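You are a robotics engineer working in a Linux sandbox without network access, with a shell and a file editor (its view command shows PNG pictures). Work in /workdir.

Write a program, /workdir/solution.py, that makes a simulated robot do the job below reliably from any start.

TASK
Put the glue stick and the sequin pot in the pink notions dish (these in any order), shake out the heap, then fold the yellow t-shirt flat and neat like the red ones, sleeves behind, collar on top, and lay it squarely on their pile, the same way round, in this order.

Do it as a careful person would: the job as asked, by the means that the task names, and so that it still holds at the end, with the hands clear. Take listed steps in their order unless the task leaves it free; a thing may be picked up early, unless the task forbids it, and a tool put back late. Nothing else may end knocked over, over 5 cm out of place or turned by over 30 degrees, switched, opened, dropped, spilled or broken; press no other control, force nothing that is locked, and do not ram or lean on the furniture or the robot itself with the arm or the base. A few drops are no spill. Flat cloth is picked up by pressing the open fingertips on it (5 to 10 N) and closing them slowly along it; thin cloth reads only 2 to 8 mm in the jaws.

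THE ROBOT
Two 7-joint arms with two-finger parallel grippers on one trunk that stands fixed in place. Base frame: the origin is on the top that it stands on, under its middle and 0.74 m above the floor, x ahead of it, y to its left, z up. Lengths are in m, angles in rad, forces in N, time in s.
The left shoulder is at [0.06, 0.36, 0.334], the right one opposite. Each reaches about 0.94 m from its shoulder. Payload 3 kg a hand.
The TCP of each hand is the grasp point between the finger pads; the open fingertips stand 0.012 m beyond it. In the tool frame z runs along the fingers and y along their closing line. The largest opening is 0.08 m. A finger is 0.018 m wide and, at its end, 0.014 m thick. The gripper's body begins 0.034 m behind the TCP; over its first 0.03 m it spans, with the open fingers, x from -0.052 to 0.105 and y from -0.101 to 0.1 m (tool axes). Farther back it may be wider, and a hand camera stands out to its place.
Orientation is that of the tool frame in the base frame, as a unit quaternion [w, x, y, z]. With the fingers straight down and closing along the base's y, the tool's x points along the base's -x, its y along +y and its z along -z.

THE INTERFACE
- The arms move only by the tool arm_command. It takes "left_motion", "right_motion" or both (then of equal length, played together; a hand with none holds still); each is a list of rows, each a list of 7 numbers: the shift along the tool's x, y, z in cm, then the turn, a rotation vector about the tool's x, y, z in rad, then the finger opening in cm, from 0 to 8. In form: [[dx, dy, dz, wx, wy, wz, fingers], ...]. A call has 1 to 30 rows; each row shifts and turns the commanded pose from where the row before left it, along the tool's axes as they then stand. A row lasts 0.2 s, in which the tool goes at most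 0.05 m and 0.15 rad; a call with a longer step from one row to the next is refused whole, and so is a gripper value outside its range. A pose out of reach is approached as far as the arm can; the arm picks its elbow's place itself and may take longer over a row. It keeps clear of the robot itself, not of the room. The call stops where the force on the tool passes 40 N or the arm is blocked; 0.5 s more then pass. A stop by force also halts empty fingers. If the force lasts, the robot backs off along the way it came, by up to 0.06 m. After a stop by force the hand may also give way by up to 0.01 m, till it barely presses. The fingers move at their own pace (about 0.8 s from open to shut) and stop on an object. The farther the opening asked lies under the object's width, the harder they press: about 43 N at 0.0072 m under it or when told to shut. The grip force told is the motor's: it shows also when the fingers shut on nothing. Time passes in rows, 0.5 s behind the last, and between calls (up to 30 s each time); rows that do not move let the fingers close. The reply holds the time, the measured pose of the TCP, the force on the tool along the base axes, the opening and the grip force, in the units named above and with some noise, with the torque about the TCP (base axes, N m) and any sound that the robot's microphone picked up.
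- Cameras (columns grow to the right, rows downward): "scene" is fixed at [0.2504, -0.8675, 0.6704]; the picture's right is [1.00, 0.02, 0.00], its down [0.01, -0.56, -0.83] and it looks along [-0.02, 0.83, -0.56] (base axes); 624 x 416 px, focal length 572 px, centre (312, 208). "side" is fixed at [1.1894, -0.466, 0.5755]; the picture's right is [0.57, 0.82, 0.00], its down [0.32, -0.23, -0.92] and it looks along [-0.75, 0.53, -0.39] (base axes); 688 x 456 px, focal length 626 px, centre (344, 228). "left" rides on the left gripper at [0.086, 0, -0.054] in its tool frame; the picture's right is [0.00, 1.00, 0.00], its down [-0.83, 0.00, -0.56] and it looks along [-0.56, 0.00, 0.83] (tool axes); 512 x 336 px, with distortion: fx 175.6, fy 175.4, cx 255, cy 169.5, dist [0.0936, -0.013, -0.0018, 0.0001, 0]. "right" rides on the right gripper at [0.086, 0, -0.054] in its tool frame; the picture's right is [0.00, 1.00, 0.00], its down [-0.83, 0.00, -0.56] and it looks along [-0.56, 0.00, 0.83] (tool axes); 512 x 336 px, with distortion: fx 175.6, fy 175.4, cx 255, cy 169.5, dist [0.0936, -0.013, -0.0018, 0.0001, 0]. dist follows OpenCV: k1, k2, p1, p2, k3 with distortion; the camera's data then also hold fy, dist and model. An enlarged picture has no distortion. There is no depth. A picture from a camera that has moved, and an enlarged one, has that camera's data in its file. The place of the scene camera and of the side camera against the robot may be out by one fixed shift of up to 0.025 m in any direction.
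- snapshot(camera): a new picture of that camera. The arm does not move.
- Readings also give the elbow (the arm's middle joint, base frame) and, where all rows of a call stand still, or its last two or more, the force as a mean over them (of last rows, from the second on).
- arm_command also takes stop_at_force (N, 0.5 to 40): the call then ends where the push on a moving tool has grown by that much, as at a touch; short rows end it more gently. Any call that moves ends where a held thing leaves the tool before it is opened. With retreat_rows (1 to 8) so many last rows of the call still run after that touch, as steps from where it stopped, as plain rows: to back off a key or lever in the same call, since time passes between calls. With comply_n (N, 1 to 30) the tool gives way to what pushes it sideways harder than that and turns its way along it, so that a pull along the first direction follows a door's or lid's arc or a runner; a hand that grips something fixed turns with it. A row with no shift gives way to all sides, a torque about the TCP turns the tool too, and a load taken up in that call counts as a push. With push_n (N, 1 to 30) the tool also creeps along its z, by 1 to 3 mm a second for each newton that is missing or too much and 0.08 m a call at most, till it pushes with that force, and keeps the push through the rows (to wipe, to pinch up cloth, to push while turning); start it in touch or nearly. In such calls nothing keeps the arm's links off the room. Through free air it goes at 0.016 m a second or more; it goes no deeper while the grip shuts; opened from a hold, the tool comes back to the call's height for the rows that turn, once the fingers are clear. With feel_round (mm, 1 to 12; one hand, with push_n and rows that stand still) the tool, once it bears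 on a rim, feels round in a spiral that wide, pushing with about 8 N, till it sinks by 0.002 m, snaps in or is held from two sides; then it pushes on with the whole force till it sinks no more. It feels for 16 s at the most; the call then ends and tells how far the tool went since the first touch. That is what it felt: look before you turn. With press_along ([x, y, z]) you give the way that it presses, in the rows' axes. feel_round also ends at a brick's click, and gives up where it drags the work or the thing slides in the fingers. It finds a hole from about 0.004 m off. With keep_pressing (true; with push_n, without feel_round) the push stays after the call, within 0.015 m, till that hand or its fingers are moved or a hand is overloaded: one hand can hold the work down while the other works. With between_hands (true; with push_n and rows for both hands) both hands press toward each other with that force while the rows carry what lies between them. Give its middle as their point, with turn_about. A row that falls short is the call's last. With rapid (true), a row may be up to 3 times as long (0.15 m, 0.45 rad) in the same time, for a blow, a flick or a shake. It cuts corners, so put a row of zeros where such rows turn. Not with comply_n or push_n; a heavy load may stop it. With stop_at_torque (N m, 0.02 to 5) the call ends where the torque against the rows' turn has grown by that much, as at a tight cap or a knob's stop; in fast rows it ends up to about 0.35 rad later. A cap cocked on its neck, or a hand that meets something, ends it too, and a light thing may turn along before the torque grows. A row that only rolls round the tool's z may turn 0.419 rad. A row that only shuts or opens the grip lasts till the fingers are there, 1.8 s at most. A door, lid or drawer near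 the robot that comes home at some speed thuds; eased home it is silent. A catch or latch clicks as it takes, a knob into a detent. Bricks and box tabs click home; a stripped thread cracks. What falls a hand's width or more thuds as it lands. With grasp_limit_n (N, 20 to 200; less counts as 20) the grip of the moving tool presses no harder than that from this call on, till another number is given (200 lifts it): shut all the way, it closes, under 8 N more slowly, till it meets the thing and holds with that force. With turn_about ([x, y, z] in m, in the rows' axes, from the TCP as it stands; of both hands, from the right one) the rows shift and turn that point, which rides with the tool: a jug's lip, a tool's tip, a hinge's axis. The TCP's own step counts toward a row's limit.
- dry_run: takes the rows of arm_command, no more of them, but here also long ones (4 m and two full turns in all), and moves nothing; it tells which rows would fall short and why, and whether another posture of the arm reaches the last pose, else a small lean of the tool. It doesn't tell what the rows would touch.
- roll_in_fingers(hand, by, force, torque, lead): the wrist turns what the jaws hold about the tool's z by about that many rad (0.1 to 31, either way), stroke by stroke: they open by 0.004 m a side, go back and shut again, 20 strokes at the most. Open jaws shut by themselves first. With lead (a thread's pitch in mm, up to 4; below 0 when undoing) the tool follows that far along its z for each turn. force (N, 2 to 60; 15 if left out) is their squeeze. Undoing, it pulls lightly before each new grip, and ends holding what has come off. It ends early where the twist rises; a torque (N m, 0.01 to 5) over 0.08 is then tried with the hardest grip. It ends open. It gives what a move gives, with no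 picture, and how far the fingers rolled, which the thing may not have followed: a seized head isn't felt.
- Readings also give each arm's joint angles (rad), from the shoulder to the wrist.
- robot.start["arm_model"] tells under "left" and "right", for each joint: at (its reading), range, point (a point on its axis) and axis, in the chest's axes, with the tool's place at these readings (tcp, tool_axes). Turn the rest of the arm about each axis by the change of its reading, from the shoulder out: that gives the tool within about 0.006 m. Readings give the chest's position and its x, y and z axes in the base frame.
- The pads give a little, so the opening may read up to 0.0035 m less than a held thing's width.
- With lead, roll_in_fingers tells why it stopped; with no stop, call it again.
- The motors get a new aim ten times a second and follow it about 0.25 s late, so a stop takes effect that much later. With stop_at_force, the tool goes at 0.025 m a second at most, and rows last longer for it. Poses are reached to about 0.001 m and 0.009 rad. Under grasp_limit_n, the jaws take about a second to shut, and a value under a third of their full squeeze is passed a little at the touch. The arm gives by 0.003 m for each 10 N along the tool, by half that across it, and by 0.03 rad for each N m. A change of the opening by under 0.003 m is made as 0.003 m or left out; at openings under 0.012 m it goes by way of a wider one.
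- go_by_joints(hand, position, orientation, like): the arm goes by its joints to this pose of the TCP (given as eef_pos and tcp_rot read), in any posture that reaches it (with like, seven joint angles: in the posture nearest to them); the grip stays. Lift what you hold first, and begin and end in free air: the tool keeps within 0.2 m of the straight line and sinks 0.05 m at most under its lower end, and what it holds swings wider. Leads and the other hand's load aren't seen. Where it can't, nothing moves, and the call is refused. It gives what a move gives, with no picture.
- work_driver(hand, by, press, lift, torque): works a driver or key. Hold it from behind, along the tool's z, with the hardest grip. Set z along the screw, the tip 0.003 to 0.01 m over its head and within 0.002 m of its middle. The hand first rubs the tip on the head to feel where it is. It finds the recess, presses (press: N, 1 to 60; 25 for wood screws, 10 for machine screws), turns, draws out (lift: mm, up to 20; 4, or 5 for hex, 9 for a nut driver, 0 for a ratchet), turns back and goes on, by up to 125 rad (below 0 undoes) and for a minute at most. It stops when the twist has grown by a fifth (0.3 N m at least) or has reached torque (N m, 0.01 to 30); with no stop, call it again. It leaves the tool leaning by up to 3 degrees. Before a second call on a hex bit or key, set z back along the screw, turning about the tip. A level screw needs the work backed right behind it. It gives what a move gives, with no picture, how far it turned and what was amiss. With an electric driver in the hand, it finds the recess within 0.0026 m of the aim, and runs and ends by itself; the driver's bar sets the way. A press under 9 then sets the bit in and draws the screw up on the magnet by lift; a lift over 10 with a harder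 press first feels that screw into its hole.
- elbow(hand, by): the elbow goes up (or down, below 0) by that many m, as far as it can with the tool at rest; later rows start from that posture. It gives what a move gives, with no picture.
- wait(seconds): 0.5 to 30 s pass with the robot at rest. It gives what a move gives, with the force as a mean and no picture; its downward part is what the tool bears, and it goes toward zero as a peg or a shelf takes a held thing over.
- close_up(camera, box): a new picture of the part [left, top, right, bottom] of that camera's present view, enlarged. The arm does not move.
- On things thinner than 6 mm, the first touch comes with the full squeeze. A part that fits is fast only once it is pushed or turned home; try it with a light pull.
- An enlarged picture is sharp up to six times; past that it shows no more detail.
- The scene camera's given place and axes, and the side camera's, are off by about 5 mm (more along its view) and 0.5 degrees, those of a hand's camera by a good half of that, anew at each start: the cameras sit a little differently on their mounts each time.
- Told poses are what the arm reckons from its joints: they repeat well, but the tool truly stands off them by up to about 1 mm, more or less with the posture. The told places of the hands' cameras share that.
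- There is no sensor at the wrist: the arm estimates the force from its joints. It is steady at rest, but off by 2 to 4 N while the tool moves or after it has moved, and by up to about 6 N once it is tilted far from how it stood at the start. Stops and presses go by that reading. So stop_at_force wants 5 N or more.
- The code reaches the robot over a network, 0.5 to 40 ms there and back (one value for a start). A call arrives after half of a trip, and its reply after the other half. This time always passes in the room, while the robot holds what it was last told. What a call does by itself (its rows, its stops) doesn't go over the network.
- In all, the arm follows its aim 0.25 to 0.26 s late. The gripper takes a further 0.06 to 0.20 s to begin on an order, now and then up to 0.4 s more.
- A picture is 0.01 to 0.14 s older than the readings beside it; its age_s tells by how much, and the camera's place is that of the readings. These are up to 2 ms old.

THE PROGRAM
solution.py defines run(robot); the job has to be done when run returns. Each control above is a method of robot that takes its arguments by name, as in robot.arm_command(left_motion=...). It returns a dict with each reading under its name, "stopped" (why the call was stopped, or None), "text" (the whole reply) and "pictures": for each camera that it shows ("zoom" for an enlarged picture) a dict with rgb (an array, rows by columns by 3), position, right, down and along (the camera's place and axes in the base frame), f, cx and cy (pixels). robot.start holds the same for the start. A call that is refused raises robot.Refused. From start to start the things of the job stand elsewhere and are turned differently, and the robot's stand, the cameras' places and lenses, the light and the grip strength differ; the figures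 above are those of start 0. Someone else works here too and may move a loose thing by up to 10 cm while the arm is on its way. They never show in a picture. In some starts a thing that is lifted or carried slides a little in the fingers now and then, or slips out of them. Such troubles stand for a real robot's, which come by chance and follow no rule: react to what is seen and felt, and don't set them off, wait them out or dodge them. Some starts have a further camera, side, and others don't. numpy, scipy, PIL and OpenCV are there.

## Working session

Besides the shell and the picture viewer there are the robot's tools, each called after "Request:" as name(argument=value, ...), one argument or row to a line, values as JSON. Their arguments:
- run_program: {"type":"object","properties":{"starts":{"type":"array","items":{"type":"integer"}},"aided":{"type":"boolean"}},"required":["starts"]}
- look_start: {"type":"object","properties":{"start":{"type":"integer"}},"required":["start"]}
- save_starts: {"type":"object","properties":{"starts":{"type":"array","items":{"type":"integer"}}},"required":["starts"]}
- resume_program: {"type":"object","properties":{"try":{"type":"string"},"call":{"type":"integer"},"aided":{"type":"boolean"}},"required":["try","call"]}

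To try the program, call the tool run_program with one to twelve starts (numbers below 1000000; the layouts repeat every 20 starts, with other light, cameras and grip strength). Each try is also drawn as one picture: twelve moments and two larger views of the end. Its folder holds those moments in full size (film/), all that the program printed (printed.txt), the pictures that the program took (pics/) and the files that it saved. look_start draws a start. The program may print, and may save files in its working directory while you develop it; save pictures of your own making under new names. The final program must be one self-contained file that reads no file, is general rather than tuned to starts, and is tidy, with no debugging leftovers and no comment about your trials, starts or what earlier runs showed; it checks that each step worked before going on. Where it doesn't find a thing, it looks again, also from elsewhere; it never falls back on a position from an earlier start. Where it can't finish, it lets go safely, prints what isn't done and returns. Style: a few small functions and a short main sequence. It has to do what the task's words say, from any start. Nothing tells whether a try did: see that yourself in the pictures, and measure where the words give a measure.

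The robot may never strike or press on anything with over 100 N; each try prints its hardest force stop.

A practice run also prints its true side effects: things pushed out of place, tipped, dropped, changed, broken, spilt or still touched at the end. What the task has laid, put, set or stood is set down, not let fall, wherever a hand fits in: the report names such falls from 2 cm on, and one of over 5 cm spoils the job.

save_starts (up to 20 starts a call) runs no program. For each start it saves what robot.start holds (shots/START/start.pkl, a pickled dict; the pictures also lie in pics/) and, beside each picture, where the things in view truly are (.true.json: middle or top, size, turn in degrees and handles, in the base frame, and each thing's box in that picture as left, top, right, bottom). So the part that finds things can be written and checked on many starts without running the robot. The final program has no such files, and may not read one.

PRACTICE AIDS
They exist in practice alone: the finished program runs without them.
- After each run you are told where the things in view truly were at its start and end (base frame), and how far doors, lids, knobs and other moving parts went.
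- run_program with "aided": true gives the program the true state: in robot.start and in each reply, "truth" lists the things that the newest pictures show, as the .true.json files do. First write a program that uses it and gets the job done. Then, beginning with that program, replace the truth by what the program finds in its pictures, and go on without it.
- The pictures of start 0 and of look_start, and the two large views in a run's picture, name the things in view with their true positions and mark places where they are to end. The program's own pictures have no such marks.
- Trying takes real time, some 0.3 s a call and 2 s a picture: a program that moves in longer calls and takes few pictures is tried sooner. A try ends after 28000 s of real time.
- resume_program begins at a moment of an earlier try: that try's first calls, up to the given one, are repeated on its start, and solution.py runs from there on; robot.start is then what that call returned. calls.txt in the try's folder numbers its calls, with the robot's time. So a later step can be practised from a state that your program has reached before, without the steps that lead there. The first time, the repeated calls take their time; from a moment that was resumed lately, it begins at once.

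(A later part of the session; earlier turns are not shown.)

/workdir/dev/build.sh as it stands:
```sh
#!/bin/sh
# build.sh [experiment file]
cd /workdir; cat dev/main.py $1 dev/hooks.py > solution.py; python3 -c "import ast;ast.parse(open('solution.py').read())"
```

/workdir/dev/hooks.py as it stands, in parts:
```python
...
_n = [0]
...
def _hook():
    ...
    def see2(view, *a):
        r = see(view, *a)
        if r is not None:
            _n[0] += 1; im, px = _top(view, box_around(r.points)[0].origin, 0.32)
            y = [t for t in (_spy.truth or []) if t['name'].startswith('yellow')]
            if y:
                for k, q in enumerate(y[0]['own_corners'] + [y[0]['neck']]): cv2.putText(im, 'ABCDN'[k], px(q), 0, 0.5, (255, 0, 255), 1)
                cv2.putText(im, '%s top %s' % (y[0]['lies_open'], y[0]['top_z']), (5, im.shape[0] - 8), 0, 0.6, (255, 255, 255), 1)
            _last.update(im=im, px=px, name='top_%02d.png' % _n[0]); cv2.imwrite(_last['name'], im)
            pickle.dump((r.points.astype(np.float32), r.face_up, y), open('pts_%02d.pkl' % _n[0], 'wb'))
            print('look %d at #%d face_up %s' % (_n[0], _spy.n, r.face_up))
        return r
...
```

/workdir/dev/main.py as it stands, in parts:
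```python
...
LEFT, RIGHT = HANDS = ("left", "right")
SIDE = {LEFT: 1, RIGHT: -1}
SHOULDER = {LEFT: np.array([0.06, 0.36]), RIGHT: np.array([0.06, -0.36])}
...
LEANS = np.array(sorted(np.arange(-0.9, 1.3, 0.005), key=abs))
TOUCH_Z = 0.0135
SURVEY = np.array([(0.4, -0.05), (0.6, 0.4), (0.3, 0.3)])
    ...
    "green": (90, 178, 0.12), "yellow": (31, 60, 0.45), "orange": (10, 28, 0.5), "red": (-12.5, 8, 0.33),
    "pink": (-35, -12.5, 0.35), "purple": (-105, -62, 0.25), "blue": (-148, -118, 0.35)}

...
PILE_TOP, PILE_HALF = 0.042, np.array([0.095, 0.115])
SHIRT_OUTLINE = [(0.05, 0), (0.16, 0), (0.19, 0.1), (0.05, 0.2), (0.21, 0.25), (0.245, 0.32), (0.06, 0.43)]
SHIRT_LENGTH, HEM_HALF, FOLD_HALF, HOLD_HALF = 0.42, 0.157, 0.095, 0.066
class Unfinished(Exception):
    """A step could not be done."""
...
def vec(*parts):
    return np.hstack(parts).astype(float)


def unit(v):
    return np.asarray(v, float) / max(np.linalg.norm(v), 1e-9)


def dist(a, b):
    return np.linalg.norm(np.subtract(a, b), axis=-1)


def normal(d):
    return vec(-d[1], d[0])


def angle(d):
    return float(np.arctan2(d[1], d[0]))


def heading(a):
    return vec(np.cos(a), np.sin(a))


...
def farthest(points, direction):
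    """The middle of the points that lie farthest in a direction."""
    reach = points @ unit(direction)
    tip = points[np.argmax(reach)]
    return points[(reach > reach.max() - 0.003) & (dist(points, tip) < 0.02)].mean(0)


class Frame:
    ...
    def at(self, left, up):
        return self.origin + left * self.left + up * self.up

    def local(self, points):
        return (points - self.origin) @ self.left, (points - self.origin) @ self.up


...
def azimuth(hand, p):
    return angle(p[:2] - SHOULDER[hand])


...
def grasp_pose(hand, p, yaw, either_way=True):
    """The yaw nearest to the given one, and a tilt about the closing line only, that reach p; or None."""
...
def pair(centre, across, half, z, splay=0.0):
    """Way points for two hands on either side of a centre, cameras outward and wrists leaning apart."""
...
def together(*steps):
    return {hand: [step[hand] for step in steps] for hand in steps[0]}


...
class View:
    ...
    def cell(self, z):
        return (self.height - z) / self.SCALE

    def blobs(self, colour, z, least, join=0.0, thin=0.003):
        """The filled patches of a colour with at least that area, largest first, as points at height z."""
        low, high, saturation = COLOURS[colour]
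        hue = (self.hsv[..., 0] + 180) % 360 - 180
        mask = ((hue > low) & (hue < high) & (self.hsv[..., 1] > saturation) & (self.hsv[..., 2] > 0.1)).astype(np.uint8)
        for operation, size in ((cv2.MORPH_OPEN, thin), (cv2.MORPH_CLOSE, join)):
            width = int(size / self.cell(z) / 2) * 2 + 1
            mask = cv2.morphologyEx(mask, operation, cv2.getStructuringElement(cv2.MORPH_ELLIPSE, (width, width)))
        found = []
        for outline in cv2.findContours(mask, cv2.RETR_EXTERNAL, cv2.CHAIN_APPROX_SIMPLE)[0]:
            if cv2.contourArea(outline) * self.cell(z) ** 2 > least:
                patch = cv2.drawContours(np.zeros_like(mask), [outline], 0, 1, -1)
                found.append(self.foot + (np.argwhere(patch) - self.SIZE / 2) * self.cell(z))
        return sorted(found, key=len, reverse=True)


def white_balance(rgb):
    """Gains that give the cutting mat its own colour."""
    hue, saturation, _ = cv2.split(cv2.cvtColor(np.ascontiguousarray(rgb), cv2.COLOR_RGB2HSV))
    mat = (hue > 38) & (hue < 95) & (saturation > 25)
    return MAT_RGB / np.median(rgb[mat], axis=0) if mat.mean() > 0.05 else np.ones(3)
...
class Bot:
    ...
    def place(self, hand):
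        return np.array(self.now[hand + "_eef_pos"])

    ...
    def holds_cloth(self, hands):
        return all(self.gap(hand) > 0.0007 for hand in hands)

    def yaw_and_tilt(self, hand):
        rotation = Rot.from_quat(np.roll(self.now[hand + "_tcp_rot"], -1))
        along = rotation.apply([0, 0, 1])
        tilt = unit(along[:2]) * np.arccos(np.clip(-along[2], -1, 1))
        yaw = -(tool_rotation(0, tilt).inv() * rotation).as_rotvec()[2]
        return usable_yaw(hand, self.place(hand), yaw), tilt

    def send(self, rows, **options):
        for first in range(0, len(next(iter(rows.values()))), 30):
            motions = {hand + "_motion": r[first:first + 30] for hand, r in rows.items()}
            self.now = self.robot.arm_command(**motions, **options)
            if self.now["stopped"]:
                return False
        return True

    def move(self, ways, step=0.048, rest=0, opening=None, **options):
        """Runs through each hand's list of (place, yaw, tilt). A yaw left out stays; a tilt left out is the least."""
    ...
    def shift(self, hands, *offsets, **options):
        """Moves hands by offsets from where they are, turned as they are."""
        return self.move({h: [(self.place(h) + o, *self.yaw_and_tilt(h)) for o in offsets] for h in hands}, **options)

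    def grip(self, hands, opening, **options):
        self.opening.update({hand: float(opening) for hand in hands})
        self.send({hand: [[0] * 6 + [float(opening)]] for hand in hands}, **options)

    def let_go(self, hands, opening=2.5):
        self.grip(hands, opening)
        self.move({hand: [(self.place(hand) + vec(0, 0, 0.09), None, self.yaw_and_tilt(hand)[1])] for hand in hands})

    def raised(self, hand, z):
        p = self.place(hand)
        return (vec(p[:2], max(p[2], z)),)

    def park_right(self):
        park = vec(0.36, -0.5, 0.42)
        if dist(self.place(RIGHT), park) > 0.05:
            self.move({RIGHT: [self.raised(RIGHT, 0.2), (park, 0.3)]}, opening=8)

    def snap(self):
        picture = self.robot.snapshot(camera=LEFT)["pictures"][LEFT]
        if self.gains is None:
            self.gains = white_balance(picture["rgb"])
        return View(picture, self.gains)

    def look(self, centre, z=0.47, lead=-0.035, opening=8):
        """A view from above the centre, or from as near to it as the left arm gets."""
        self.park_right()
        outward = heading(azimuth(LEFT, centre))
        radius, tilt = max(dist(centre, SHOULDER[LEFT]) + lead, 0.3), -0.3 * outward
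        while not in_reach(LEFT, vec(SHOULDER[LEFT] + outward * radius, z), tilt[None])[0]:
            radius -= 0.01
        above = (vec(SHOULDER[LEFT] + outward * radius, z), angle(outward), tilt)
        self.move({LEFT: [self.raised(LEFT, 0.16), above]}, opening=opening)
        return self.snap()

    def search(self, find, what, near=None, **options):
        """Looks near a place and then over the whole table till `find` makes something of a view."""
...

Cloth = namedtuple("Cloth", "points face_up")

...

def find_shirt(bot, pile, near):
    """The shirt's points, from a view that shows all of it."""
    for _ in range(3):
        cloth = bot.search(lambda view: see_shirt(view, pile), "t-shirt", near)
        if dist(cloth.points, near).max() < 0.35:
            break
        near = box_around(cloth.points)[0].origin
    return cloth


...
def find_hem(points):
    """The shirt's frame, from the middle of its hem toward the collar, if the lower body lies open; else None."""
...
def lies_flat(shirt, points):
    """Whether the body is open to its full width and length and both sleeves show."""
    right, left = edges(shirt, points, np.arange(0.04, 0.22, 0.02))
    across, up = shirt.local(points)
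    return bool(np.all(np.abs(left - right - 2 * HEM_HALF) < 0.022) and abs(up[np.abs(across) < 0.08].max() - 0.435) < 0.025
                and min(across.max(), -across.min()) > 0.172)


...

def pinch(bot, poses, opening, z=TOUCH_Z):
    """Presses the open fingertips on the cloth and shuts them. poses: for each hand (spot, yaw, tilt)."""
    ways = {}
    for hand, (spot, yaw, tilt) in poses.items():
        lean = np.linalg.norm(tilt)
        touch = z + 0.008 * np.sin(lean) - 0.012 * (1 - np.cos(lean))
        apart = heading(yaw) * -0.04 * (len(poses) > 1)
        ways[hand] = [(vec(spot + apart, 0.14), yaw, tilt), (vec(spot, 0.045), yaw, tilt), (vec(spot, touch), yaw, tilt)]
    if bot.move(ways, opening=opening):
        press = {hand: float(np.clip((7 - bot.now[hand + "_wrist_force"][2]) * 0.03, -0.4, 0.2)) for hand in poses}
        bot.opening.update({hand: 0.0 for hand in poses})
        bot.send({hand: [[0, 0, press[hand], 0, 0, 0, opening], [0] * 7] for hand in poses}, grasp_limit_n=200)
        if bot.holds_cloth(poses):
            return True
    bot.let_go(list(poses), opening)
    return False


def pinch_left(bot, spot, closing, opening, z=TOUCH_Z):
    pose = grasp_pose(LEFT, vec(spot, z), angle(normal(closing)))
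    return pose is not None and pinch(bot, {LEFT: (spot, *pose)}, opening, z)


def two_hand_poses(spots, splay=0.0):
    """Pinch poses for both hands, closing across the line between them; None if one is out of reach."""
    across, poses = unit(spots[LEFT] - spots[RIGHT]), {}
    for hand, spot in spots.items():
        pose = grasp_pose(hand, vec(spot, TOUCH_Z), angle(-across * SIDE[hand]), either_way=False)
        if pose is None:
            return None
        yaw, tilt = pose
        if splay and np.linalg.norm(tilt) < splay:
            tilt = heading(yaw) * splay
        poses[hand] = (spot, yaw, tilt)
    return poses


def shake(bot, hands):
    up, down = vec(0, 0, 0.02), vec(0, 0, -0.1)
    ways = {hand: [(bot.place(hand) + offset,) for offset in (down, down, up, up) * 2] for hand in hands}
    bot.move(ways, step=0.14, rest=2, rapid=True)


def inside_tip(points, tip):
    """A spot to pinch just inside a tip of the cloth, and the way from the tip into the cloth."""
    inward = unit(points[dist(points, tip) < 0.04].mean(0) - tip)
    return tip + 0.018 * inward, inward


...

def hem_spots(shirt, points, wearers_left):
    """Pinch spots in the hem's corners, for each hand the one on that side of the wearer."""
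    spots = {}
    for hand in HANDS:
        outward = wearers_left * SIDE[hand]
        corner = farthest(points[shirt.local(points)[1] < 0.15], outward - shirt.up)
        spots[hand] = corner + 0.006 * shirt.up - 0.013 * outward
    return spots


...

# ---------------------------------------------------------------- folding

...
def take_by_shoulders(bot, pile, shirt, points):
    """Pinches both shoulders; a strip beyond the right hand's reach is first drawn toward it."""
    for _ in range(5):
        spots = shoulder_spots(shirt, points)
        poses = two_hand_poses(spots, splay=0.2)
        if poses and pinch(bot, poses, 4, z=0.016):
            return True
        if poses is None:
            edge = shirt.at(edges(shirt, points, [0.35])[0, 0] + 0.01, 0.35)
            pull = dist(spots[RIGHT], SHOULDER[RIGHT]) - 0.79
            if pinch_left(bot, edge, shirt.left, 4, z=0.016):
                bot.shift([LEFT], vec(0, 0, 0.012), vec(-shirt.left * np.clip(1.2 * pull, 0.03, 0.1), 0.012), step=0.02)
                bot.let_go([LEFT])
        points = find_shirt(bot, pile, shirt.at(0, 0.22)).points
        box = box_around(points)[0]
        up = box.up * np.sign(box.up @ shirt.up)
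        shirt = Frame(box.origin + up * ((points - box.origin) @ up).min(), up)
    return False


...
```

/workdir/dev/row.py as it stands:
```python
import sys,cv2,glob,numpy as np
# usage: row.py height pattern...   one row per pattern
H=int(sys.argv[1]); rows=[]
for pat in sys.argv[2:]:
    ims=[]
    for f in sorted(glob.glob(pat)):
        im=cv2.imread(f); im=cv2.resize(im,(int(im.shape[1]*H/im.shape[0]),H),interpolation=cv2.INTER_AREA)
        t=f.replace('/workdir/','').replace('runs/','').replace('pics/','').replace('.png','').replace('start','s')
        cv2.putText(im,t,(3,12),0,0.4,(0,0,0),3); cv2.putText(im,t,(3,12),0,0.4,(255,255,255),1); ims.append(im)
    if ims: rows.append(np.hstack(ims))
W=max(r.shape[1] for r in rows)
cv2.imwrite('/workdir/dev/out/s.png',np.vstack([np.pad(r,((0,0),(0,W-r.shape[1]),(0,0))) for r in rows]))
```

```bash
cd /workdir && python3 - <<'E'
s=open('dev/main.py').read()
def rep(a,b,n=1):
    global s
    assert s.count(a)>=1,a
    s=s.replace(a,b) if n==0 else s.replace(a,b,n)
def between(a,b,new):
    global s
    i=s.index(a); j=s.index(b,i); s=s[:i]+new+s[j:]
rep('TOUCH_Z = 0.0135','TOUCH_Z = 0.0175')
rep(', "blue": (-148, -118, 0.35)}','}')
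rep('''        return sorted(found, key=len, reverse=True)
''','''        return sorted(found, key=len, reverse=True)

    def white(self, points, z):
        """Those of the points that show white."""
        rows, columns = np.round((points - self.foot) / self.cell(z) + self.SIZE / 2).astype(int).T
        return points[(self.hsv[rows, columns, 1] < 0.25) & (self.hsv[rows, columns, 2] > 0.5)]
''')
between('Cloth = namedtuple','def find_shirt','''Cloth = namedtuple("Cloth", "points print_area")


def see_shirt(view, pile, z=0.005):
    """The points that the shirt covers, and how much of its print's white ground shows."""
    parts = view.blobs("yellow", z, 0.0012, thin=0.007)
    parts = [p for p in parts if len(p) * view.cell(z) ** 2 > 0.006 or dist(p.mean(0), pile.origin) > 0.13]
    if not parts or len(parts[0]) * view.cell(z) ** 2 < 0.008:
        return None
    points = np.vstack([p for p in parts if dist(p.mean(0), parts[0].mean(0)) < 0.3])
    return Cloth(points, len(view.white(points, z)) * view.cell(z) ** 2)


''')
rep('''            self.move({RIGHT: [self.raised(RIGHT, 0.2), (park, 0.3)]}, opening=8)
''','''            self.move({RIGHT: [self.raised(RIGHT, 0.2), (park, 0.3)]}, opening=8)

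    def straighten(self, hand):
        """Brings an elbow that has drifted sideways back over the hand."""
        joints = list(self.now[hand + "_joint angles"])
        if abs(joints[2]) > 0.45:
            joints[0], joints[2], joints[4] = azimuth(hand, self.place(hand)), 0, 0
            pose = {"position": self.now[hand + "_eef_pos"], "orientation": self.now[hand + "_tcp_rot"]}
            try:
                self.now = self.robot.go_by_joints(hand=hand, like=joints, **{k: list(v) for k, v in pose.items()})
            except self.robot.Refused:
                pass
''')
rep('''        self.move({LEFT: [self.raised(LEFT, 0.16), above]}, opening=opening)
''','''        self.move({LEFT: [self.raised(LEFT, 0.16), above]}, opening=opening)
        if z > 0.45:
            self.straighten(LEFT)
''')
between('def pinch(bot','def pinch_left','''def pinch(bot, poses, opening, floor=0.0):
    """Presses the open fingertips on the cloth and shuts them. poses: for each hand (spot, yaw, tilt)."""
    ways = {}
    for hand, (spot, yaw, tilt) in poses.items():
        lean = np.linalg.norm(tilt)
        touch = floor + TOUCH_Z + 0.008 * np.sin(lean) - 0.012 * (1 - np.cos(lean))
        apart = heading(yaw) * -0.04 * (len(poses) > 1)
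        ways[hand] = [(vec(spot + apart, touch + 0.12), yaw, tilt)] + [(vec(spot, touch + up), yaw, tilt) for up in (0.035, 0.008, 0)]
    if bot.move(ways, opening=opening):
        for _ in range(2):
            press = {hand: float(np.clip((6 - bot.now[hand + "_wrist_force"][2]) * 0.04, -0.3, 0.18)) for hand in poses}
            if max(map(abs, press.values())) < 0.09:
                break
            bot.send({hand: [[0, 0, press[hand], 0, 0, 0, opening]] for hand in poses})
        bot.grip(poses, 0, grasp_limit_n=200)
        if bot.holds_cloth(poses):
            return True
    bot.shift(poses, vec(0, 0, 0.004))
    bot.let_go(poses, opening)
    return False


''')
between('def pinch_left','def two_hand_poses','''def pinch_left(bot, spot, closing, opening, floor=0.0):
    pose = grasp_pose(LEFT, vec(spot, floor + TOUCH_Z), angle(normal(closing)))
    return pose is not None and pinch(bot, {LEFT: (spot, *pose)}, opening, floor)


''')
between('def inside_tip','def hem_spots','''def inside_tip(points, tip, depth):
    """A spot to pinch inside a tip of the cloth, and the way from the tip into the cloth."""
    inward = unit(points[dist(points, tip) < 0.05].mean(0) - tip)
    return tip + depth * inward, inward


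def hang_by_one(bot, site, spot, inward):
    """Lifts the shirt by one spot, shakes it and trails it out across the site."""
    if not pinch_left(bot, spot, normal(inward), 4):
        return False
    middle = site.at(0, 0.22)
    bot.move({LEFT: [(vec(spot, 0.1), None, bot.yaw_and_tilt(LEFT)[1]), (vec(middle, 0.58), azimuth(LEFT, middle) - 0.6)]})
    shake(bot, [LEFT])
    bot.move({LEFT: [(vec(site.at(left, 0.22), z),) for left, z in ((-0.2, 0.54), (0.25, 0.06), (0.29, 0.022))]}, step=0.045)
    held = bot.holds_cloth([LEFT])
    bot.let_go([LEFT], 5)
    return held


def hang_by_two(bot, site, spots, drop, opening):
    """Lifts the shirt by two spots, draws it taut, shakes it and trails it toward the robot; it hangs `drop` deep."""
    poses = two_hand_poses(spots)
    if poses is None or not pinch(bot, poses, opening):
        return False
    half, middle = dist(*spots.values()) / 2, site.at(0.02, 0.24)
    lift = {hand: (vec(spot, 0.1), yaw, tilt) for hand, (spot, yaw, tilt) in poses.items()}
    bot.move(together(lift, pair(middle, site.left, max(half - 0.01, 0.14), drop + 0.1)))
    if drop < SHIRT_LENGTH:
        taut = not bot.move(together(pair(middle, site.left, 0.27, drop + 0.1)), stop_at_force=6)
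        half = dist(bot.place(LEFT), bot.place(RIGHT)) / 2 - 0.012 * taut
        bot.move(together(pair(middle, site.left, half, drop + 0.1)))
        shake(bot, HANDS)
    aside = max(0, half - 0.175)
    path = [(0.43, drop + 0.04), (0.43, drop), (0.49 - drop, 0.05), (0.44 - drop, 0.02)]
    bot.move(together(*[pair(site.at(aside, up), site.left, half + 0.002, z) for up, z in path]), step=0.035)
    held = bot.holds_cloth(HANDS)
    bot.let_go(HANDS)
    return held


''')
between('def hem_spots','# ---------------------------------------------------------------- folding','''def hem_spots(site, shirt, points):
    """Pinch spots in the hem's corners, for each hand the one on its side."""
    spots = {}
    for hand in HANDS:
        outward = shirt.left * np.sign(shirt.left @ site.left) * SIDE[hand]
        corner = farthest(points[shirt.local(points)[1] < 0.15], outward - shirt.up)
        spots[hand] = corner + 0.006 * shirt.up - 0.013 * outward
    return spots


def widest_tips(site, points, after_pair):
    """The next two tips to hang it by: its two ends, or what trails farthest and the held end farther from that."""
    near = points[site.local(points)[1] < 0.17] if after_pair else []
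    ends = [farthest(near if len(near) else points, side * site.left) for side in (1, -1)]
    if after_pair:
        trailing = farthest(points, site.up)
        ends[int(dist(ends[0], trailing) > dist(ends[1], trailing))] = trailing
    return dict(zip(HANDS, ends))


def next_hold(site, cloth, shirt, last):
    """How to lift the shirt next, by its hem, by two tips or by one, and where.

    The left hand has to get the wearer's left side. A print that shows while the collar is far tells that it has not.
    """
    points = cloth.points
    collar_far = shirt.up @ site.up > 0 if shirt else last == "two"
    if cloth.print_area > 0.0006 and collar_far:
        return "one", {LEFT: farthest(points, -site.left)}
    if shirt:
        return "hem", hem_spots(site, shirt, points)
    if last in ("one", "two"):
        tips = widest_tips(site, points, last == "two")
        if dist(*tips.values()) > 0.36 and two_hand_poses(tips):
            return "two", tips
    usable = points[np.abs(dist(points, SHOULDER[LEFT]) - 0.53) < 0.3]
    return "one", {LEFT: farthest(usable, -site.left) if last == "one" else usable[np.argmax(dist(usable, points.mean(0)))]}


def spread(bot, site, pile):
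    """Shakes the shirt out till it lies flat and face down on the site; gives its frame and its points."""
    last, misses = None, 0
    for _ in range(MOST_LIFTS):
        cloth = find_shirt(bot, pile, site.at(0, 0.22))
        shirt = find_hem(cloth.points)
        if shirt and last == "hem" and cloth.print_area < 0.0006 and lies_flat(shirt, cloth.points):
            return shirt, cloth.points
        hold, tips = next_hold(site, cloth, shirt if misses < 2 else None, last if misses < 2 else None)
        inside = {hand: inside_tip(cloth.points, tip, 0.022 + 0.012 * misses) for hand, tip in tips.items()}
        if hold == "one":
            done = hang_by_one(bot, site, *inside[LEFT])
        elif hold == "two":
            done = hang_by_two(bot, site, {hand: inside[hand][0] for hand in HANDS}, 0.33, 4)
        else:
            done = hang_by_two(bot, site, tips, SHIRT_LENGTH, 3)
        last, misses = (hold, 0) if done else (last, misses + 1)
    raise Unfinished("the t-shirt could not be spread flat")


''')
rep('SHIRT_OUTLINE =','MOST_LIFTS = 10\nSHIRT_OUTLINE =')
rep('pinch(bot, poses, 4, z=0.016)','pinch(bot, poses, 4, 0.002)')
rep('shirt.left, 4, z=0.016)','shirt.left, 4, 0.002)')
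rep('''    for _ in range(3):
        shirt, points = spread''','''    for _ in range(1):
        shirt, points = spread''')
open('dev/main.py','w').write(s)
h=open('dev/hooks.py').read()
h=h.replace("r.face_up, y)","r.print_area, y)").replace("'look %d at #%d face_up %s' % (_n[0], _spy.n, r.face_up)","'look %d at #%d print %.4f' % (_n[0], _spy.n, r.print_area)")
open('dev/hooks.py','w').write(h)
E
sh dev/build.sh; python3 -m pyflakes dev/main.py 2>/dev/null
```

```text
(no output)
```

Request:
run_program(
  starts=[0,1,2,4,5,7,9,11],
  aided=true,
)

```text
start 0: the program ran to its end; ended at 345 s after 184 calls; force stops 0; side effects: none; picture: runs/021_start0/film.png
truly, at the start (base frame, m): glue stick middle [0.455, -0.005, 0.036], turned 21.0 degrees; pink notions dish top [0.163, -0.217, 0.004], turned 44.0 degrees; sequin pot middle [0.714, 0.312, 0.015], turned 46.0 degrees; yellow t-shirt middle [0.571, 0.151, 0.032], its own corners (two of the hem, then the upper outer ends) [[0.63, 0.099, 0.001], [0.573, 0.143, 0.001], [0.606, 0.256, 0.001], [0.556, 0.058, 0.001]], the middle of its top edge [0.528, 0.226, 0.005], 21% lying open; folded red t-shirt middle [0.251, -0.049, 0.031], turned 44.0 degrees; folded red t-shirt middle [0.259, -0.043, 0.01], turned 42.0 degrees
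truly, at the end (base frame, m): glue stick middle [0.188, -0.232, 0.04], turned -71.0 degrees; pink notions dish top [0.163, -0.217, 0.004], turned 44.0 degrees; sequin pot middle [0.148, -0.192, 0.019], turned -85.0 degrees; yellow t-shirt middle [0.267, -0.052, 0.056], its own corners (two of the hem, then the upper outer ends) [[0.205, 0.015, 0.063], [0.239, 0.047, 0.051], [0.251, -0.003, 0.056], [0.206, -0.056, 0.051]], the middle of its top edge [0.197, 0.016, 0.056], 26% lying open; folded red t-shirt middle [0.251, -0.049, 0.031], turned 44.0 degrees; folded red t-shirt middle [0.259, -0.043, 0.01], turned 42.0 degrees; notions dish middle [0.163, -0.217, 0.014], turned 44.0 degrees
truly, parts that move: brown carton back bottom flap turns from 90 (shut) to 0 (open) degrees: 0 at the start, 0 to 0 on the way, 0 at the end; brown carton right bottom flap turns from 90 (shut) to 0 (open) degrees: -0 at the start, -0 to -0 on the way, -0 at the end; brown carton front bottom flap turns from 90 (shut) to 0 (open) degrees: 0 at the start, 0 to 0 on the way, 0 at the end; brown carton left bottom flap turns from 90 (shut) to 0 (open) degrees: 0 at the start, 0 to 0 on the way, 0 at the end; quilting frame front left post lock turns from 0 (shut) to 80 (open) degrees: -0 at the start, -0 to -0 on the way, -0 at the end

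start 1: the program ran to its end; ended at 337 s after 184 calls; force stops 0; side effects: none; picture: runs/021_start1/film.png
truly, at the start (base frame, m): glue stick middle [0.534, 0.017, 0.036], turned 39.0 degrees; pink notions dish top [0.22, -0.214, 0.004], turned 43.0 degrees; sequin pot middle [0.829, 0.309, 0.015], turned 78.0 degrees; yellow t-shirt middle [0.642, 0.151, 0.032], its own corners (two of the hem, then the upper outer ends) [[0.701, 0.099, 0.001], [0.644, 0.143, 0.001], [0.676, 0.255, 0.001], [0.626, 0.058, 0.001]], the middle of its top edge [0.598, 0.226, 0.005], 21% lying open; folded red t-shirt middle [0.334, -0.059, 0.031], turned 40.0 degrees; folded red t-shirt middle [0.345, -0.051, 0.01], turned 37.0 degrees; quilting frame back left post lock middle [0.66, 1.046, 0.125], turned to -0.0 degrees (shut 0.0, open 80.0); quilting frame front left post lock middle [0.848, 0.871, 0.125], turned to -0.0 degrees (shut 0.0, open 80.0); notions dish middle [0.22, -0.214, 0.014], turned 43.0 degrees; label feeder middle [0.424, -0.042, -0.117], turned 45.0 degrees
truly, at the end (base frame, m): glue stick middle [0.249, -0.229, 0.04], turned -61.0 degrees; pink notions dish top [0.22, -0.214, 0.004], turned 43.0 degrees; sequin pot middle [0.206, -0.191, 0.019], turned -55.0 degrees; yellow t-shirt middle [0.34, -0.086, 0.047], its own corners (two of the hem, then the upper outer ends) [[0.207, -0.089, 0.01], [0.336, 0.06, 0.053], [0.48, -0.067, 0.017], [0.261, -0.098, 0.049]], the middle of its top edge [0.289, 0.029, 0.056], 37% lying open; folded red t-shirt middle [0.334, -0.059, 0.031], turned 40.0 degrees; folded red t-shirt middle [0.345, -0.051, 0.01], turned 37.0 degrees; notions dish middle [0.22, -0.214, 0.014], turned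 43.0 degrees
truly, parts that move: quilting frame back left post lock turns from 0 (shut) to 80 (open) degrees: -0 at the start, -0 to -0 on the way, -0 at the end; quilting frame front left post lock turns from 0 (shut) to 80 (open) degrees: -0 at the start, -0 to -0 on the way, -0 at the end; brown carton back bottom flap turns from 90 (shut) to 0 (open) degrees: 0 at the start, 0 to 0 on the way, 0 at the end; brown carton right bottom flap turns from 90 (shut) to 0 (open) degrees: -0 at the start, -0 to -0 on the way, -0 at the end; brown carton front bottom flap turns from 90 (shut) to 0 (open) degrees: 0 at the start, 0 to 0 on the way, 0 at the end; brown carton left bottom flap turns from 90 (shut) to 0 (open) degrees: 0 at the start, 0 to 0 on the way, 0 at the end

start 2: the program ran to its end; ended at 401 s after 203 calls; force stops 0; side effects: none; picture: runs/021_start2/film.png
truly, at the start (base frame, m): glue stick middle [0.525, 0.009, 0.036], turned 42.0 degrees; pink notions dish top [0.216, -0.185, 0.004], turned 39.0 degrees; sequin pot middle [0.822, 0.307, 0.015], turned 50.0 degrees; yellow t-shirt middle [0.659, 0.16, 0.032], its own corners (two of the hem, then the upper outer ends) [[0.6, 0.212, 0.001], [0.658, 0.168, 0.001], [0.625, 0.056, 0.001], [0.675, 0.253, 0.001]], the middle of its top edge [0.703, 0.085, 0.005], 21% lying open
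truly, at the end (base frame, m): glue stick middle [0.242, -0.207, 0.04], turned -60.0 degrees; pink notions dish top [0.216, -0.185, 0.004], turned 39.0 degrees; sequin pot middle [0.209, -0.16, 0.019], turned -86.0 degrees; yellow t-shirt middle [0.595, 0.238, 0.006], its own corners (two of the hem, then the upper outer ends) [[0.334, 0.232, 0.012], [0.501, 0.483, 0.019], [0.774, 0.314, 0.004], [0.6, 0.001, 0.021]], the middle of its top edge [0.763, 0.133, 0.008], 84% lying open; red tape gun middle [0.475, 0.154, -0.126], turned 135.0 degrees; folded red t-shirt middle [0.343, -0.041, 0.031], turned 41.0 degrees; folded red t-shirt middle [0.352, -0.034, 0.01], turned 38.0 degrees; label feeder middle [0.424, -0.042, -0.117], turned 45.0 degrees
truly, parts that move: brown carton back bottom flap turns from 90 (shut) to 0 (open) degrees: 0 at the start, 0 to 0 on the way, 0 at the end; brown carton right bottom flap turns from 90 (shut) to 0 (open) degrees: -0 at the start, -0 to -0 on the way, -0 at the end; brown carton front bottom flap turns from 90 (shut) to 0 (open) degrees: 0 at the start, 0 to 0 on the way, 0 at the end; brown carton left bottom flap turns from 90 (shut) to 0 (open) degrees: 0 at the start, 0 to 0 on the way, 0 at the end; quilting frame front left post lock turns from 0 (shut) to 80 (open) degrees: -0 at the start, -0 to -0 on the way, -0 at the end

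start 4: the program ran to its end; ended at 419 s after 216 calls; force stops 0; side effects: none; picture: runs/021_start4/film.png
truly, at the start (base frame, m): glue stick middle [0.514, 0.021, 0.036], turned 56.0 degrees; pink notions dish top [0.178, -0.179, 0.004], turned 47.0 degrees; sequin pot middle [0.786, 0.359, 0.015], turned 42.0 degrees; yellow t-shirt middle [0.624, 0.195, 0.032], its own corners (two of the hem, then the upper outer ends) [[0.565, 0.248, 0.001], [0.622, 0.204, 0.001], [0.589, 0.091, 0.001], [0.639, 0.288, 0.001]], the middle of its top edge [0.667, 0.121, 0.005], 21% lying open; folded red t-shirt middle [0.294, 0.001, 0.031], turned 51.0 degrees; folded red t-shirt middle [0.296, 0.005, 0.01], turned 49.0 degrees
truly, at the end (base frame, m): glue stick middle [0.206, -0.192, 0.04], turned -40.0 degrees; pink notions dish top [0.178, -0.179, 0.004], turned 47.0 degrees; sequin pot middle [0.165, -0.154, 0.019], turned -90.0 degrees; yellow t-shirt middle [0.562, 0.27, 0.008], its own corners (two of the hem, then the upper outer ends) [[0.364, 0.341, 0.006], [0.382, 0.355, 0.017], [0.676, 0.214, 0.027], [0.663, 0.253, 0.008]], the middle of its top edge [0.742, 0.192, 0.002], 52% lying open
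truly, parts that move: brown carton back bottom flap turns from 90 (shut) to 0 (open) degrees: 0 at the start, 0 to 0 on the way, 0 at the end; brown carton right bottom flap turns from 90 (shut) to 0 (open) degrees: -0 at the start, -0 to -0 on the way, -0 at the end; brown carton front bottom flap turns from 90 (shut) to 0 (open) degrees: 0 at the start, 0 to 0 on the way, 0 at the end; brown carton left bottom flap turns from 90 (shut) to 0 (open) degrees: 0 at the start, 0 to 0 on the way, 0 at the end; quilting frame front left post lock turns from 0 (shut) to 80 (open) degrees: -0 at the start, -0 to -0 on the way, -0 at the end; quilting frame back left post lock turns from 0 (shut) to 80 (open) degrees: -0 at the start, -0 to -0 on the way, -0 at the end

start 5: the program ran to its end; ended at 58 s after 40 calls; force stops 0; side effects: none; picture: runs/021_start5/film.png
truly, at the start (base frame, m): glue stick middle [0.531, -0.01, 0.036], turned 10.0 degrees; pink notions dish top [0.217, -0.215, 0.004], turned 43.0 degrees; sequin pot middle [0.813, 0.315, 0.015], turned 54.0 degrees; yellow t-shirt middle [0.659, 0.16, 0.032], its own corners (two of the hem, then the upper outer ends) [[0.6, 0.212, 0.001], [0.658, 0.168, 0.001], [0.625, 0.056, 0.001], [0.675, 0.253, 0.001]], the middle of its top edge [0.703, 0.085, 0.005], 21% lying open; quilting frame back left post lock middle [0.659, 1.046, 0.125], turned to -0.0 degrees (shut 0.0, open 80.0); folded red t-shirt middle [0.343, -0.067, 0.031], turned 38.0 degrees; folded red t-shirt middle [0.355, -0.059, 0.01], turned 36.0 degrees; quilting frame left rail knob middle [0.861, 0.929, 0.215], turned to 0.0 degrees (shut 0.0, open 180.0); quilting frame front left post lock middle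 [0.848, 0.871, 0.125], turned to -0.0 degrees (shut 0.0, open 80.0); notions dish middle [0.217, -0.215, 0.014], turned 43.0 degrees
truly, at the end (base frame, m): glue stick middle [0.531, -0.01, 0.036], turned 10.0 degrees; pink notions dish top [0.217, -0.215, 0.004], turned 43.0 degrees; sequin pot middle [0.202, -0.193, 0.019], turned -78.0 degrees; yellow t-shirt middle [0.659, 0.16, 0.032], its own corners (two of the hem, then the upper outer ends) [[0.6, 0.212, 0.001], [0.658, 0.168, 0.001], [0.625, 0.056, 0.001], [0.675, 0.253, 0.001]], the middle of its top edge [0.703, 0.085, 0.005], 21% lying open; notions dish middle [0.217, -0.215, 0.014], turned 43.0 degrees; folded red t-shirt middle [0.343, -0.067, 0.031], turned 38.0 degrees; folded red t-shirt middle [0.355, -0.059, 0.01], turned 36.0 degrees; brown carton back bottom flap middle [0.284, -0.227, -0.144], turned to 0.0 degrees (shut 90.0, open 0.0); brown carton right bottom flap middle [0.306, -0.2, -0.15], turned to -0.0 degrees (shut 90.0, open 0.0); brown carton front bottom flap middle [0.171, -0.34, -0.153], turned to 0.0 degrees (shut 90.0, open 0.0); brown carton left bottom flap middle [0.143, -0.362, -0.147], turned to 0.0 degrees (shut 90.0, open 0.0); label feeder middle [0.424, -0.042, -0.117], turned 45.0 degrees
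truly, parts that move: quilting frame back left post lock turns from 0 (shut) to 80 (open) degrees: -0 at the start, -0 to -0 on the way, -0 at the end; quilting frame left rail knob turns from 0 (shut) to 180 (open) degrees: 0 at the start, 0 to 0 on the way, 0 at the end; quilting frame front left post lock turns from 0 (shut) to 80 (open) degrees: -0 at the start, -0 to -0 on the way, -0 at the end; brown carton back bottom flap turns from 90 (shut) to 0 (open) degrees: 0 at the start, 0 to 0 on the way, 0 at the end; brown carton right bottom flap turns from 90 (shut) to 0 (open) degrees: -0 at the start, -0 to -0 on the way, -0 at the end; brown carton front bottom flap turns from 90 (shut) to 0 (open) degrees: 0 at the start, 0 to 0 on the way, 0 at the end; brown carton left bottom flap turns from 90 (shut) to 0 (open) degrees: 0 at the start, 0 to 0 on the way, 0 at the end

start 7: the program ran to its end; ended at 298 s after 169 calls; force stops 0; side effects: none; picture: runs/021_start7/film.png
truly, at the start (base frame, m): glue stick middle [0.525, 0.003, 0.036], turned 35.0 degrees; pink notions dish top [0.22, -0.215, 0.004], turned 47.0 degrees; sequin pot middle [0.801, 0.304, 0.015], turned 34.0 degrees; yellow t-shirt middle [0.642, 0.151, 0.032], its own corners (two of the hem, then the upper outer ends) [[0.701, 0.099, 0.001], [0.644, 0.143, 0.001], [0.676, 0.256, 0.001], [0.626, 0.058, 0.001]], the middle of its top edge [0.598, 0.226, 0.005], 21% lying open; folded red t-shirt middle [0.346, -0.065, 0.031], turned 57.0 degrees; quilting frame back left post lock middle [0.659, 1.046, 0.125], turned to -0.0 degrees (shut 0.0, open 80.0); folded red t-shirt middle [0.346, -0.062, 0.01], turned 55.0 degrees; quilting frame front left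 post lock middle [0.848, 0.871, 0.125], turned to -0.0 degrees (shut 0.0, open 80.0); notions dish middle [0.22, -0.215, 0.014], turned 47.0 degrees; label feeder middle [0.424, -0.042, -0.117], turned 45.0 degrees
truly, at the end (base frame, m): glue stick middle [0.245, -0.228, 0.04], turned -61.0 degrees; pink notions dish top [0.22, -0.215, 0.004], turned 47.0 degrees; sequin pot middle [0.204, -0.188, 0.019], turned -94.0 degrees; yellow t-shirt middle [0.355, -0.075, 0.05], its own corners (two of the hem, then the upper outer ends) [[0.241, -0.065, 0.054], [0.327, 0.066, 0.057], [0.425, -0.016, 0.049], [0.325, -0.063, 0.054]], the middle of its top edge [0.259, -0.003, 0.046], 35% lying open; folded red t-shirt middle [0.346, -0.065, 0.031], turned 57.0 degrees; folded red t-shirt middle [0.346, -0.062, 0.01], turned 55.0 degrees; notions dish middle [0.22, -0.215, 0.014], turned 47.0 degrees
truly, parts that move: quilting frame back left post lock turns from 0 (shut) to 80 (open) degrees: -0 at the start, -0 to -0 on the way, -0 at the end; quilting frame front left post lock turns from 0 (shut) to 80 (open) degrees: -0 at the start, -0 to -0 on the way, -0 at the end; brown carton back bottom flap turns from 90 (shut) to 0 (open) degrees: 0 at the start, 0 to 0 on the way, 0 at the end; brown carton right bottom flap turns from 90 (shut) to 0 (open) degrees: -0 at the start, -0 to -0 on the way, -0 at the end; brown carton front bottom flap turns from 90 (shut) to 0 (open) degrees: 0 at the start, 0 to 0 on the way, 0 at the end; brown carton left bottom flap turns from 90 (shut) to 0 (open) degrees: 0 at the start, 0 to 0 on the way, 0 at the end

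start 9: the program ran to its end; ended at 276 s after 155 calls; force stops 0; side effects: none; picture: runs/021_start9/film.png
truly, at the start (base frame, m): glue stick middle [0.545, -0.005, 0.036], turned 57.0 degrees; pink notions dish top [0.215, -0.211, 0.004], turned 57.0 degrees; sequin pot middle [0.818, 0.323, 0.015], turned 41.0 degrees; yellow t-shirt middle [0.642, 0.151, 0.032], its own corners (two of the hem, then the upper outer ends) [[0.701, 0.099, 0.001], [0.644, 0.143, 0.001], [0.676, 0.256, 0.001], [0.626, 0.058, 0.001]], the middle of its top edge [0.598, 0.226, 0.005], 21% lying open
truly, at the end (base frame, m): glue stick middle [0.249, -0.225, 0.017], turned -34.0 degrees; pink notions dish top [0.215, -0.211, 0.004], turned 57.0 degrees; sequin pot middle [0.202, -0.186, 0.019], turned -80.0 degrees; yellow t-shirt middle [0.589, 0.228, 0.008], its own corners (two of the hem, then the upper outer ends) [[0.426, 0.354, 0.009], [0.433, 0.376, 0.013], [0.662, 0.159, 0.023], [0.701, 0.147, 0.013]], the middle of its top edge [0.746, 0.111, 0.002], 52% lying open
truly, parts that move: brown carton back bottom flap turns from 90 (shut) to 0 (open) degrees: 0 at the start, 0 to 0 on the way, 0 at the end; brown carton right bottom flap turns from 90 (shut) to 0 (open) degrees: -0 at the start, -0 to -0 on the way, -0 at the end; brown carton front bottom flap turns from 90 (shut) to 0 (open) degrees: 0 at the start, 0 to 0 on the way, 0 at the end; brown carton left bottom flap turns from 90 (shut) to 0 (open) degrees: 0 at the start, 0 to 0 on the way, 0 at the end; quilting frame front left post lock turns from 0 (shut) to 80 (open) degrees: -0 at the start, -0 to -0 on the way, -0 at the end

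start 11: the program ran to its end; ended at 477 s after 234 calls; force stops 0; side effects: none; picture: runs/021_start11/film.png
truly, at the start (base frame, m): glue stick middle [0.546, -0.013, 0.036], turned 53.0 degrees; pink notions dish top [0.234, -0.232, 0.004], turned 45.0 degrees; sequin pot middle [0.8, 0.302, 0.015], turned 54.0 degrees; yellow t-shirt middle [0.659, 0.16, 0.032], its own corners (two of the hem, then the upper outer ends) [[0.6, 0.212, 0.001], [0.658, 0.168, 0.001], [0.625, 0.055, 0.001], [0.675, 0.253, 0.001]], the middle of its top edge [0.703, 0.085, 0.005], 21% lying open; folded red t-shirt middle [0.351, -0.069, 0.031], turned 60.0 degrees; folded red t-shirt middle [0.351, -0.066, 0.01], turned 57.0 degrees
truly, at the end (base frame, m): glue stick middle [0.261, -0.249, 0.04], turned -45.0 degrees; pink notions dish top [0.234, -0.232, 0.004], turned 45.0 degrees; sequin pot middle [0.223, -0.207, 0.019], turned -76.0 degrees; yellow t-shirt middle [0.567, 0.198, 0.008], its own corners (two of the hem, then the upper outer ends) [[0.378, 0.296, 0.017], [0.402, 0.294, 0.01], [0.662, 0.123, 0.027], [0.662, 0.127, 0.008]], the middle of its top edge [0.748, 0.126, 0.002], 53% lying open
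truly, parts that move: brown carton back wall turns from 90 (shut) to 0 (open) degrees: 178 at the start, 178 to 178 on the way, 178 at the end; brown carton back bottom flap turns from 90 (shut) to 0 (open) degrees: 0 at the start, 0 to 0 on the way, 0 at the end; brown carton right bottom flap turns from 90 (shut) to 0 (open) degrees: -0 at the start, -0 to -0 on the way, -0 at the end; brown carton front bottom flap turns from 90 (shut) to 0 (open) degrees: 0 at the start, 0 to 0 on the way, 0 at the end; brown carton left wall turns from 90 (shut) to 0 (open) degrees: 2 at the start, 2 to 2 on the way, 2 at the end; brown carton left bottom flap turns from 90 (shut) to 0 (open) degrees: 0 at the start, 0 to 0 on the way, 0 at the end
```

```bash
cd /workdir; cat > dev/tops.py <<'E'
import sys,glob,cv2,numpy as np
run=sys.argv[1]; H=int(sys.argv[2]); per=int(sys.argv[3]); sel=sys.argv[4:]
rows=[]
for d in sorted(glob.glob('/workdir/runs/%s_*'%run),key=lambda d:int(d.split('start')[1])):
    st=d.split('start')[1]
    if sel and st not in sel: continue
    fs=sorted(glob.glob(d+'/top_*.png'))+glob.glob(d+'/end_a.png')
    ims=[]
    for f in fs:
        im=cv2.resize(cv2.imread(f),(H,H),interpolation=cv2.INTER_AREA); cv2.putText(im,st+':'+f[-6:-4],(2,11),0,0.4,(255,255,255),1); ims.append(im)
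    while len(ims)%per: ims.append(np.zeros((H,H,3),np.uint8))
    rows+=[np.hstack(ims[i:i+per]) for i in range(0,len(ims),per)]
cv2.imwrite('/workdir/dev/out/s.png',np.vstack(rows))
E
python3 dev/tops.py 021 160 12 0 1 2 7 9; for s in 0 1 2 4 5 7 9 11; do echo $s $(grep -h 'Not done' runs/021_start$s/log.txt); done; tail -12 runs/021_start5/log.txt | cut -c1-200
```

```text
0
1
2 Not done: the t-shirt could not be spread flat
4 Not done: the t-shirt could not be folded neatly
5 Not done: the sequin pot is not to be seen
7
9 Not done: the t-shirt could not be folded neatly
11 Not done: the t-shirt could not be folded neatly
  ! #30 left hand out of reach, approached as far as the arm can: row 8 (row 8: the arm would meet the other arm; short by 0.008 m and 0.087 rad)
   #32 n11 t53 l [0.215, -0.242, 0.224] g79.9 F[0, 0, -1] q[0.7, 0.6, 0.8, 1.6, -0.4, 1.3, 0.1]
  ! #32 left hand out of reach, approached as far as the arm can: row 1 (row 1: the arm would meet the other arm; short by 0.0 m and 0.122 rad)
   #33 n0 t55 l [0.216, -0.243, 0.224] g79.9 F[-2, 0, -2] q[0.4, 1.1, 1.4, 1.6, -0.9, 1.6, 0.3]
   #35 n19 t56 l [0.216, -0.243, 0.224] g79.9 F[-1, 0, -2] q[0.4, 1.1, 1.4, 1.6, -0.9, 1.6, 0.3]
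  ! #35 left hand out of reach, approached as far as the arm can: row 1 (row 1: the arm would meet the other arm; short by 0.0 m and 0.122 rad)
   #36 n0 t56 l [0.216, -0.243, 0.224] g79.9 F[-1, 0, -2] q[0.4, 1.1, 1.4, 1.6, -0.9, 1.6, 0.3]
   #38 n15 t57 l [0.216, -0.243, 0.224] g79.9 F[-1, 0, -2] q[0.4, 1.1, 1.4, 1.6, -0.9, 1.6, 0.3]
  ! #38 left hand out of reach, approached as far as the arm can: row 1 (row 1: the arm would meet the other arm; short by 0.0 m and 0.105 rad)
   #39 n0 t58 l [0.216, -0.243, 0.224] g79.9 F[-1, 0, -2] q[0.4, 1.1, 1.4, 1.6, -0.9, 1.6, 0.3]
Not done: the sequin pot is not to be seen
END [{'name': 'yellow t-shirt', 'centre': [0.659, 0.16, 0.032], 'corners': [[0.624, 0.267, 0.003], [0.61, 0.043, 0.008], [0.697, 0.059, 0.002], [0.68, 0.28, 0.004]], 'top_z': 0.111, 'own_corners': [[0
```

View /workdir/dev/out/s.png

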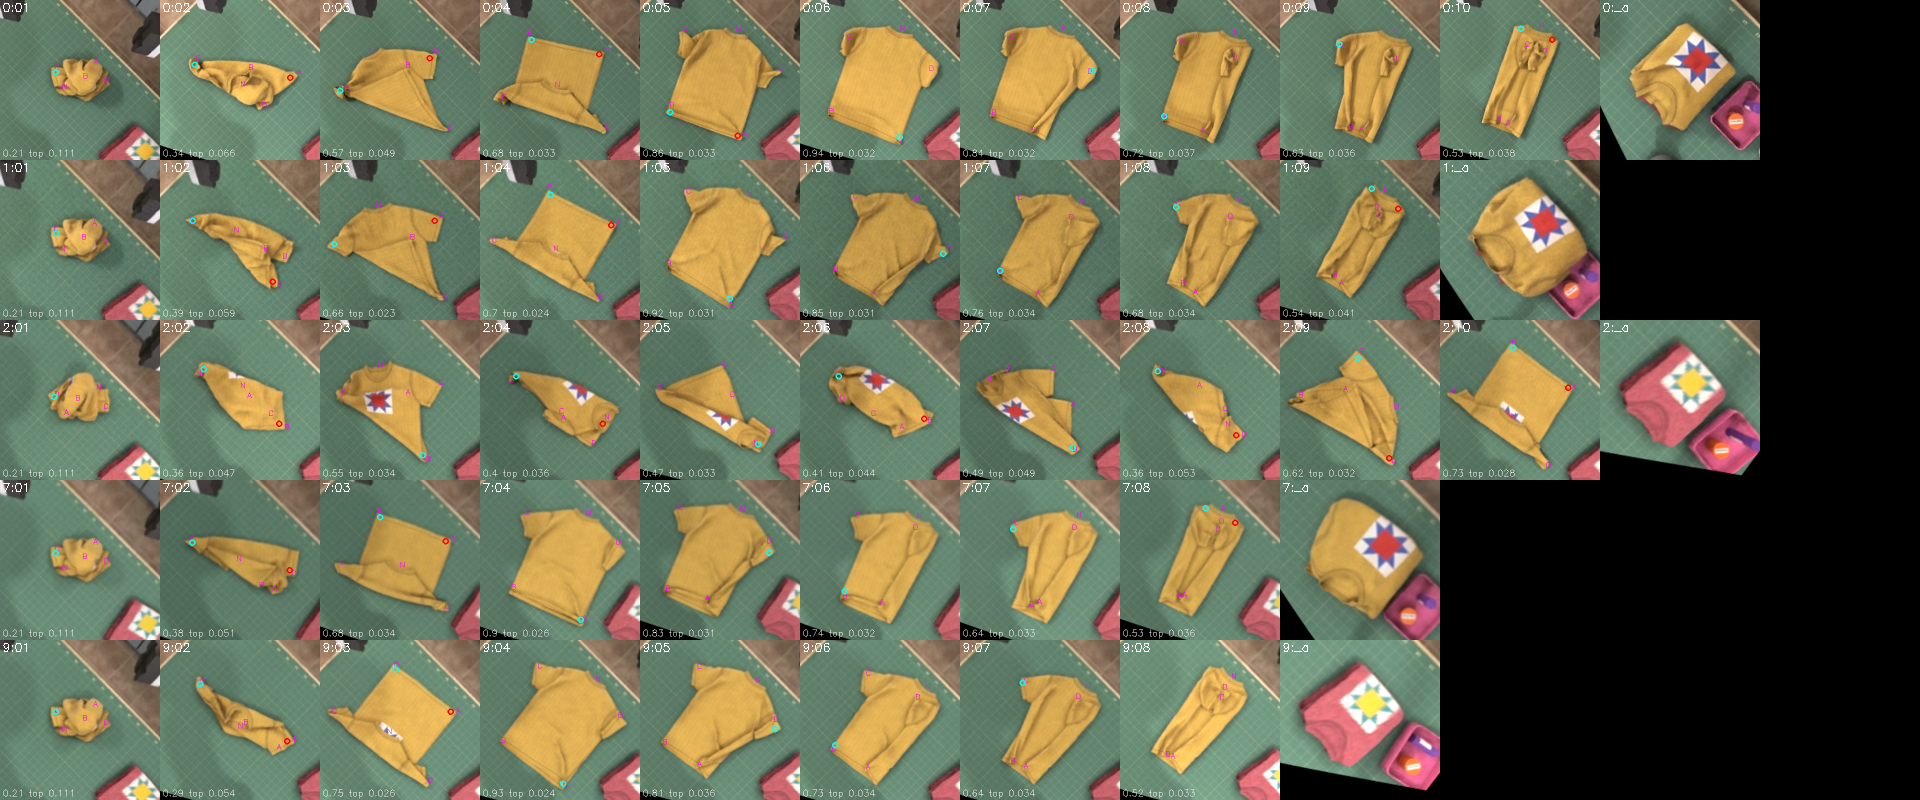

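```bash
cd /workdir && python3 dev/row.py 330 'runs/021_start0/end_*.png' 'runs/021_start1/end_*.png' 'runs/021_start7/end_*.png'; cp dev/out/s.png dev/out/s2.png; python3 dev/tops.py 021 320 6 0 7; for s in 0 1 7; do grep END runs/021_start$s/log.txt; done
```

```text
END [{'name': 'yellow t-shirt', 'centre': [0.267, -0.052, 0.056], 'corners': [[0.278, 0.076, 0.032], [0.131, -0.056, 0.054], [0.27, -0.182, 0.056], [0.392, -0.065, 0.049]], 'top_z': 0.086, 'own_corners': [[0.205, 0.015, 0.063], [0.239, 0.047, 0.051], [0.251, -0.003, 0.056], [0.206, -0.056, 0.051]], 'lies_open': 0.26, 'neck': [0.197, 0.016, 0.056]}]
END [{'name': 'yellow t-shirt', 'centre': [0.34, -0.086, 0.047], 'corners': [[0.193, -0.107, 0.002], [0.307, -0.226, 0.04], [0.496, -0.074, 0.031], [0.338, 0.071, 0.049]], 'top_z': 0.079, 'own_corners': [[0.207, -0.089, 0.01], [0.336, 0.06, 0.053], [0.48, -0.067, 0.017], [0.261, -0.098, 0.049]], 'lies_open': 0.37, 'neck': [0.289, 0.029, 0.056]}]
END [{'name': 'yellow t-shirt', 'centre': [0.355, -0.075, 0.05], 'corners': [[0.327, 0.066, 0.057], [0.207, -0.095, 0.055], [0.358, -0.221, 0.038], [0.499, -0.026, 0.017]], 'top_z': 0.079, 'own_corners': [[0.241, -0.065, 0.054], [0.327, 0.066, 0.057], [0.425, -0.016, 0.049], [0.325, -0.063, 0.054]], 'lies_open': 0.35, 'neck': [0.259, -0.003, 0.046]}]
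```

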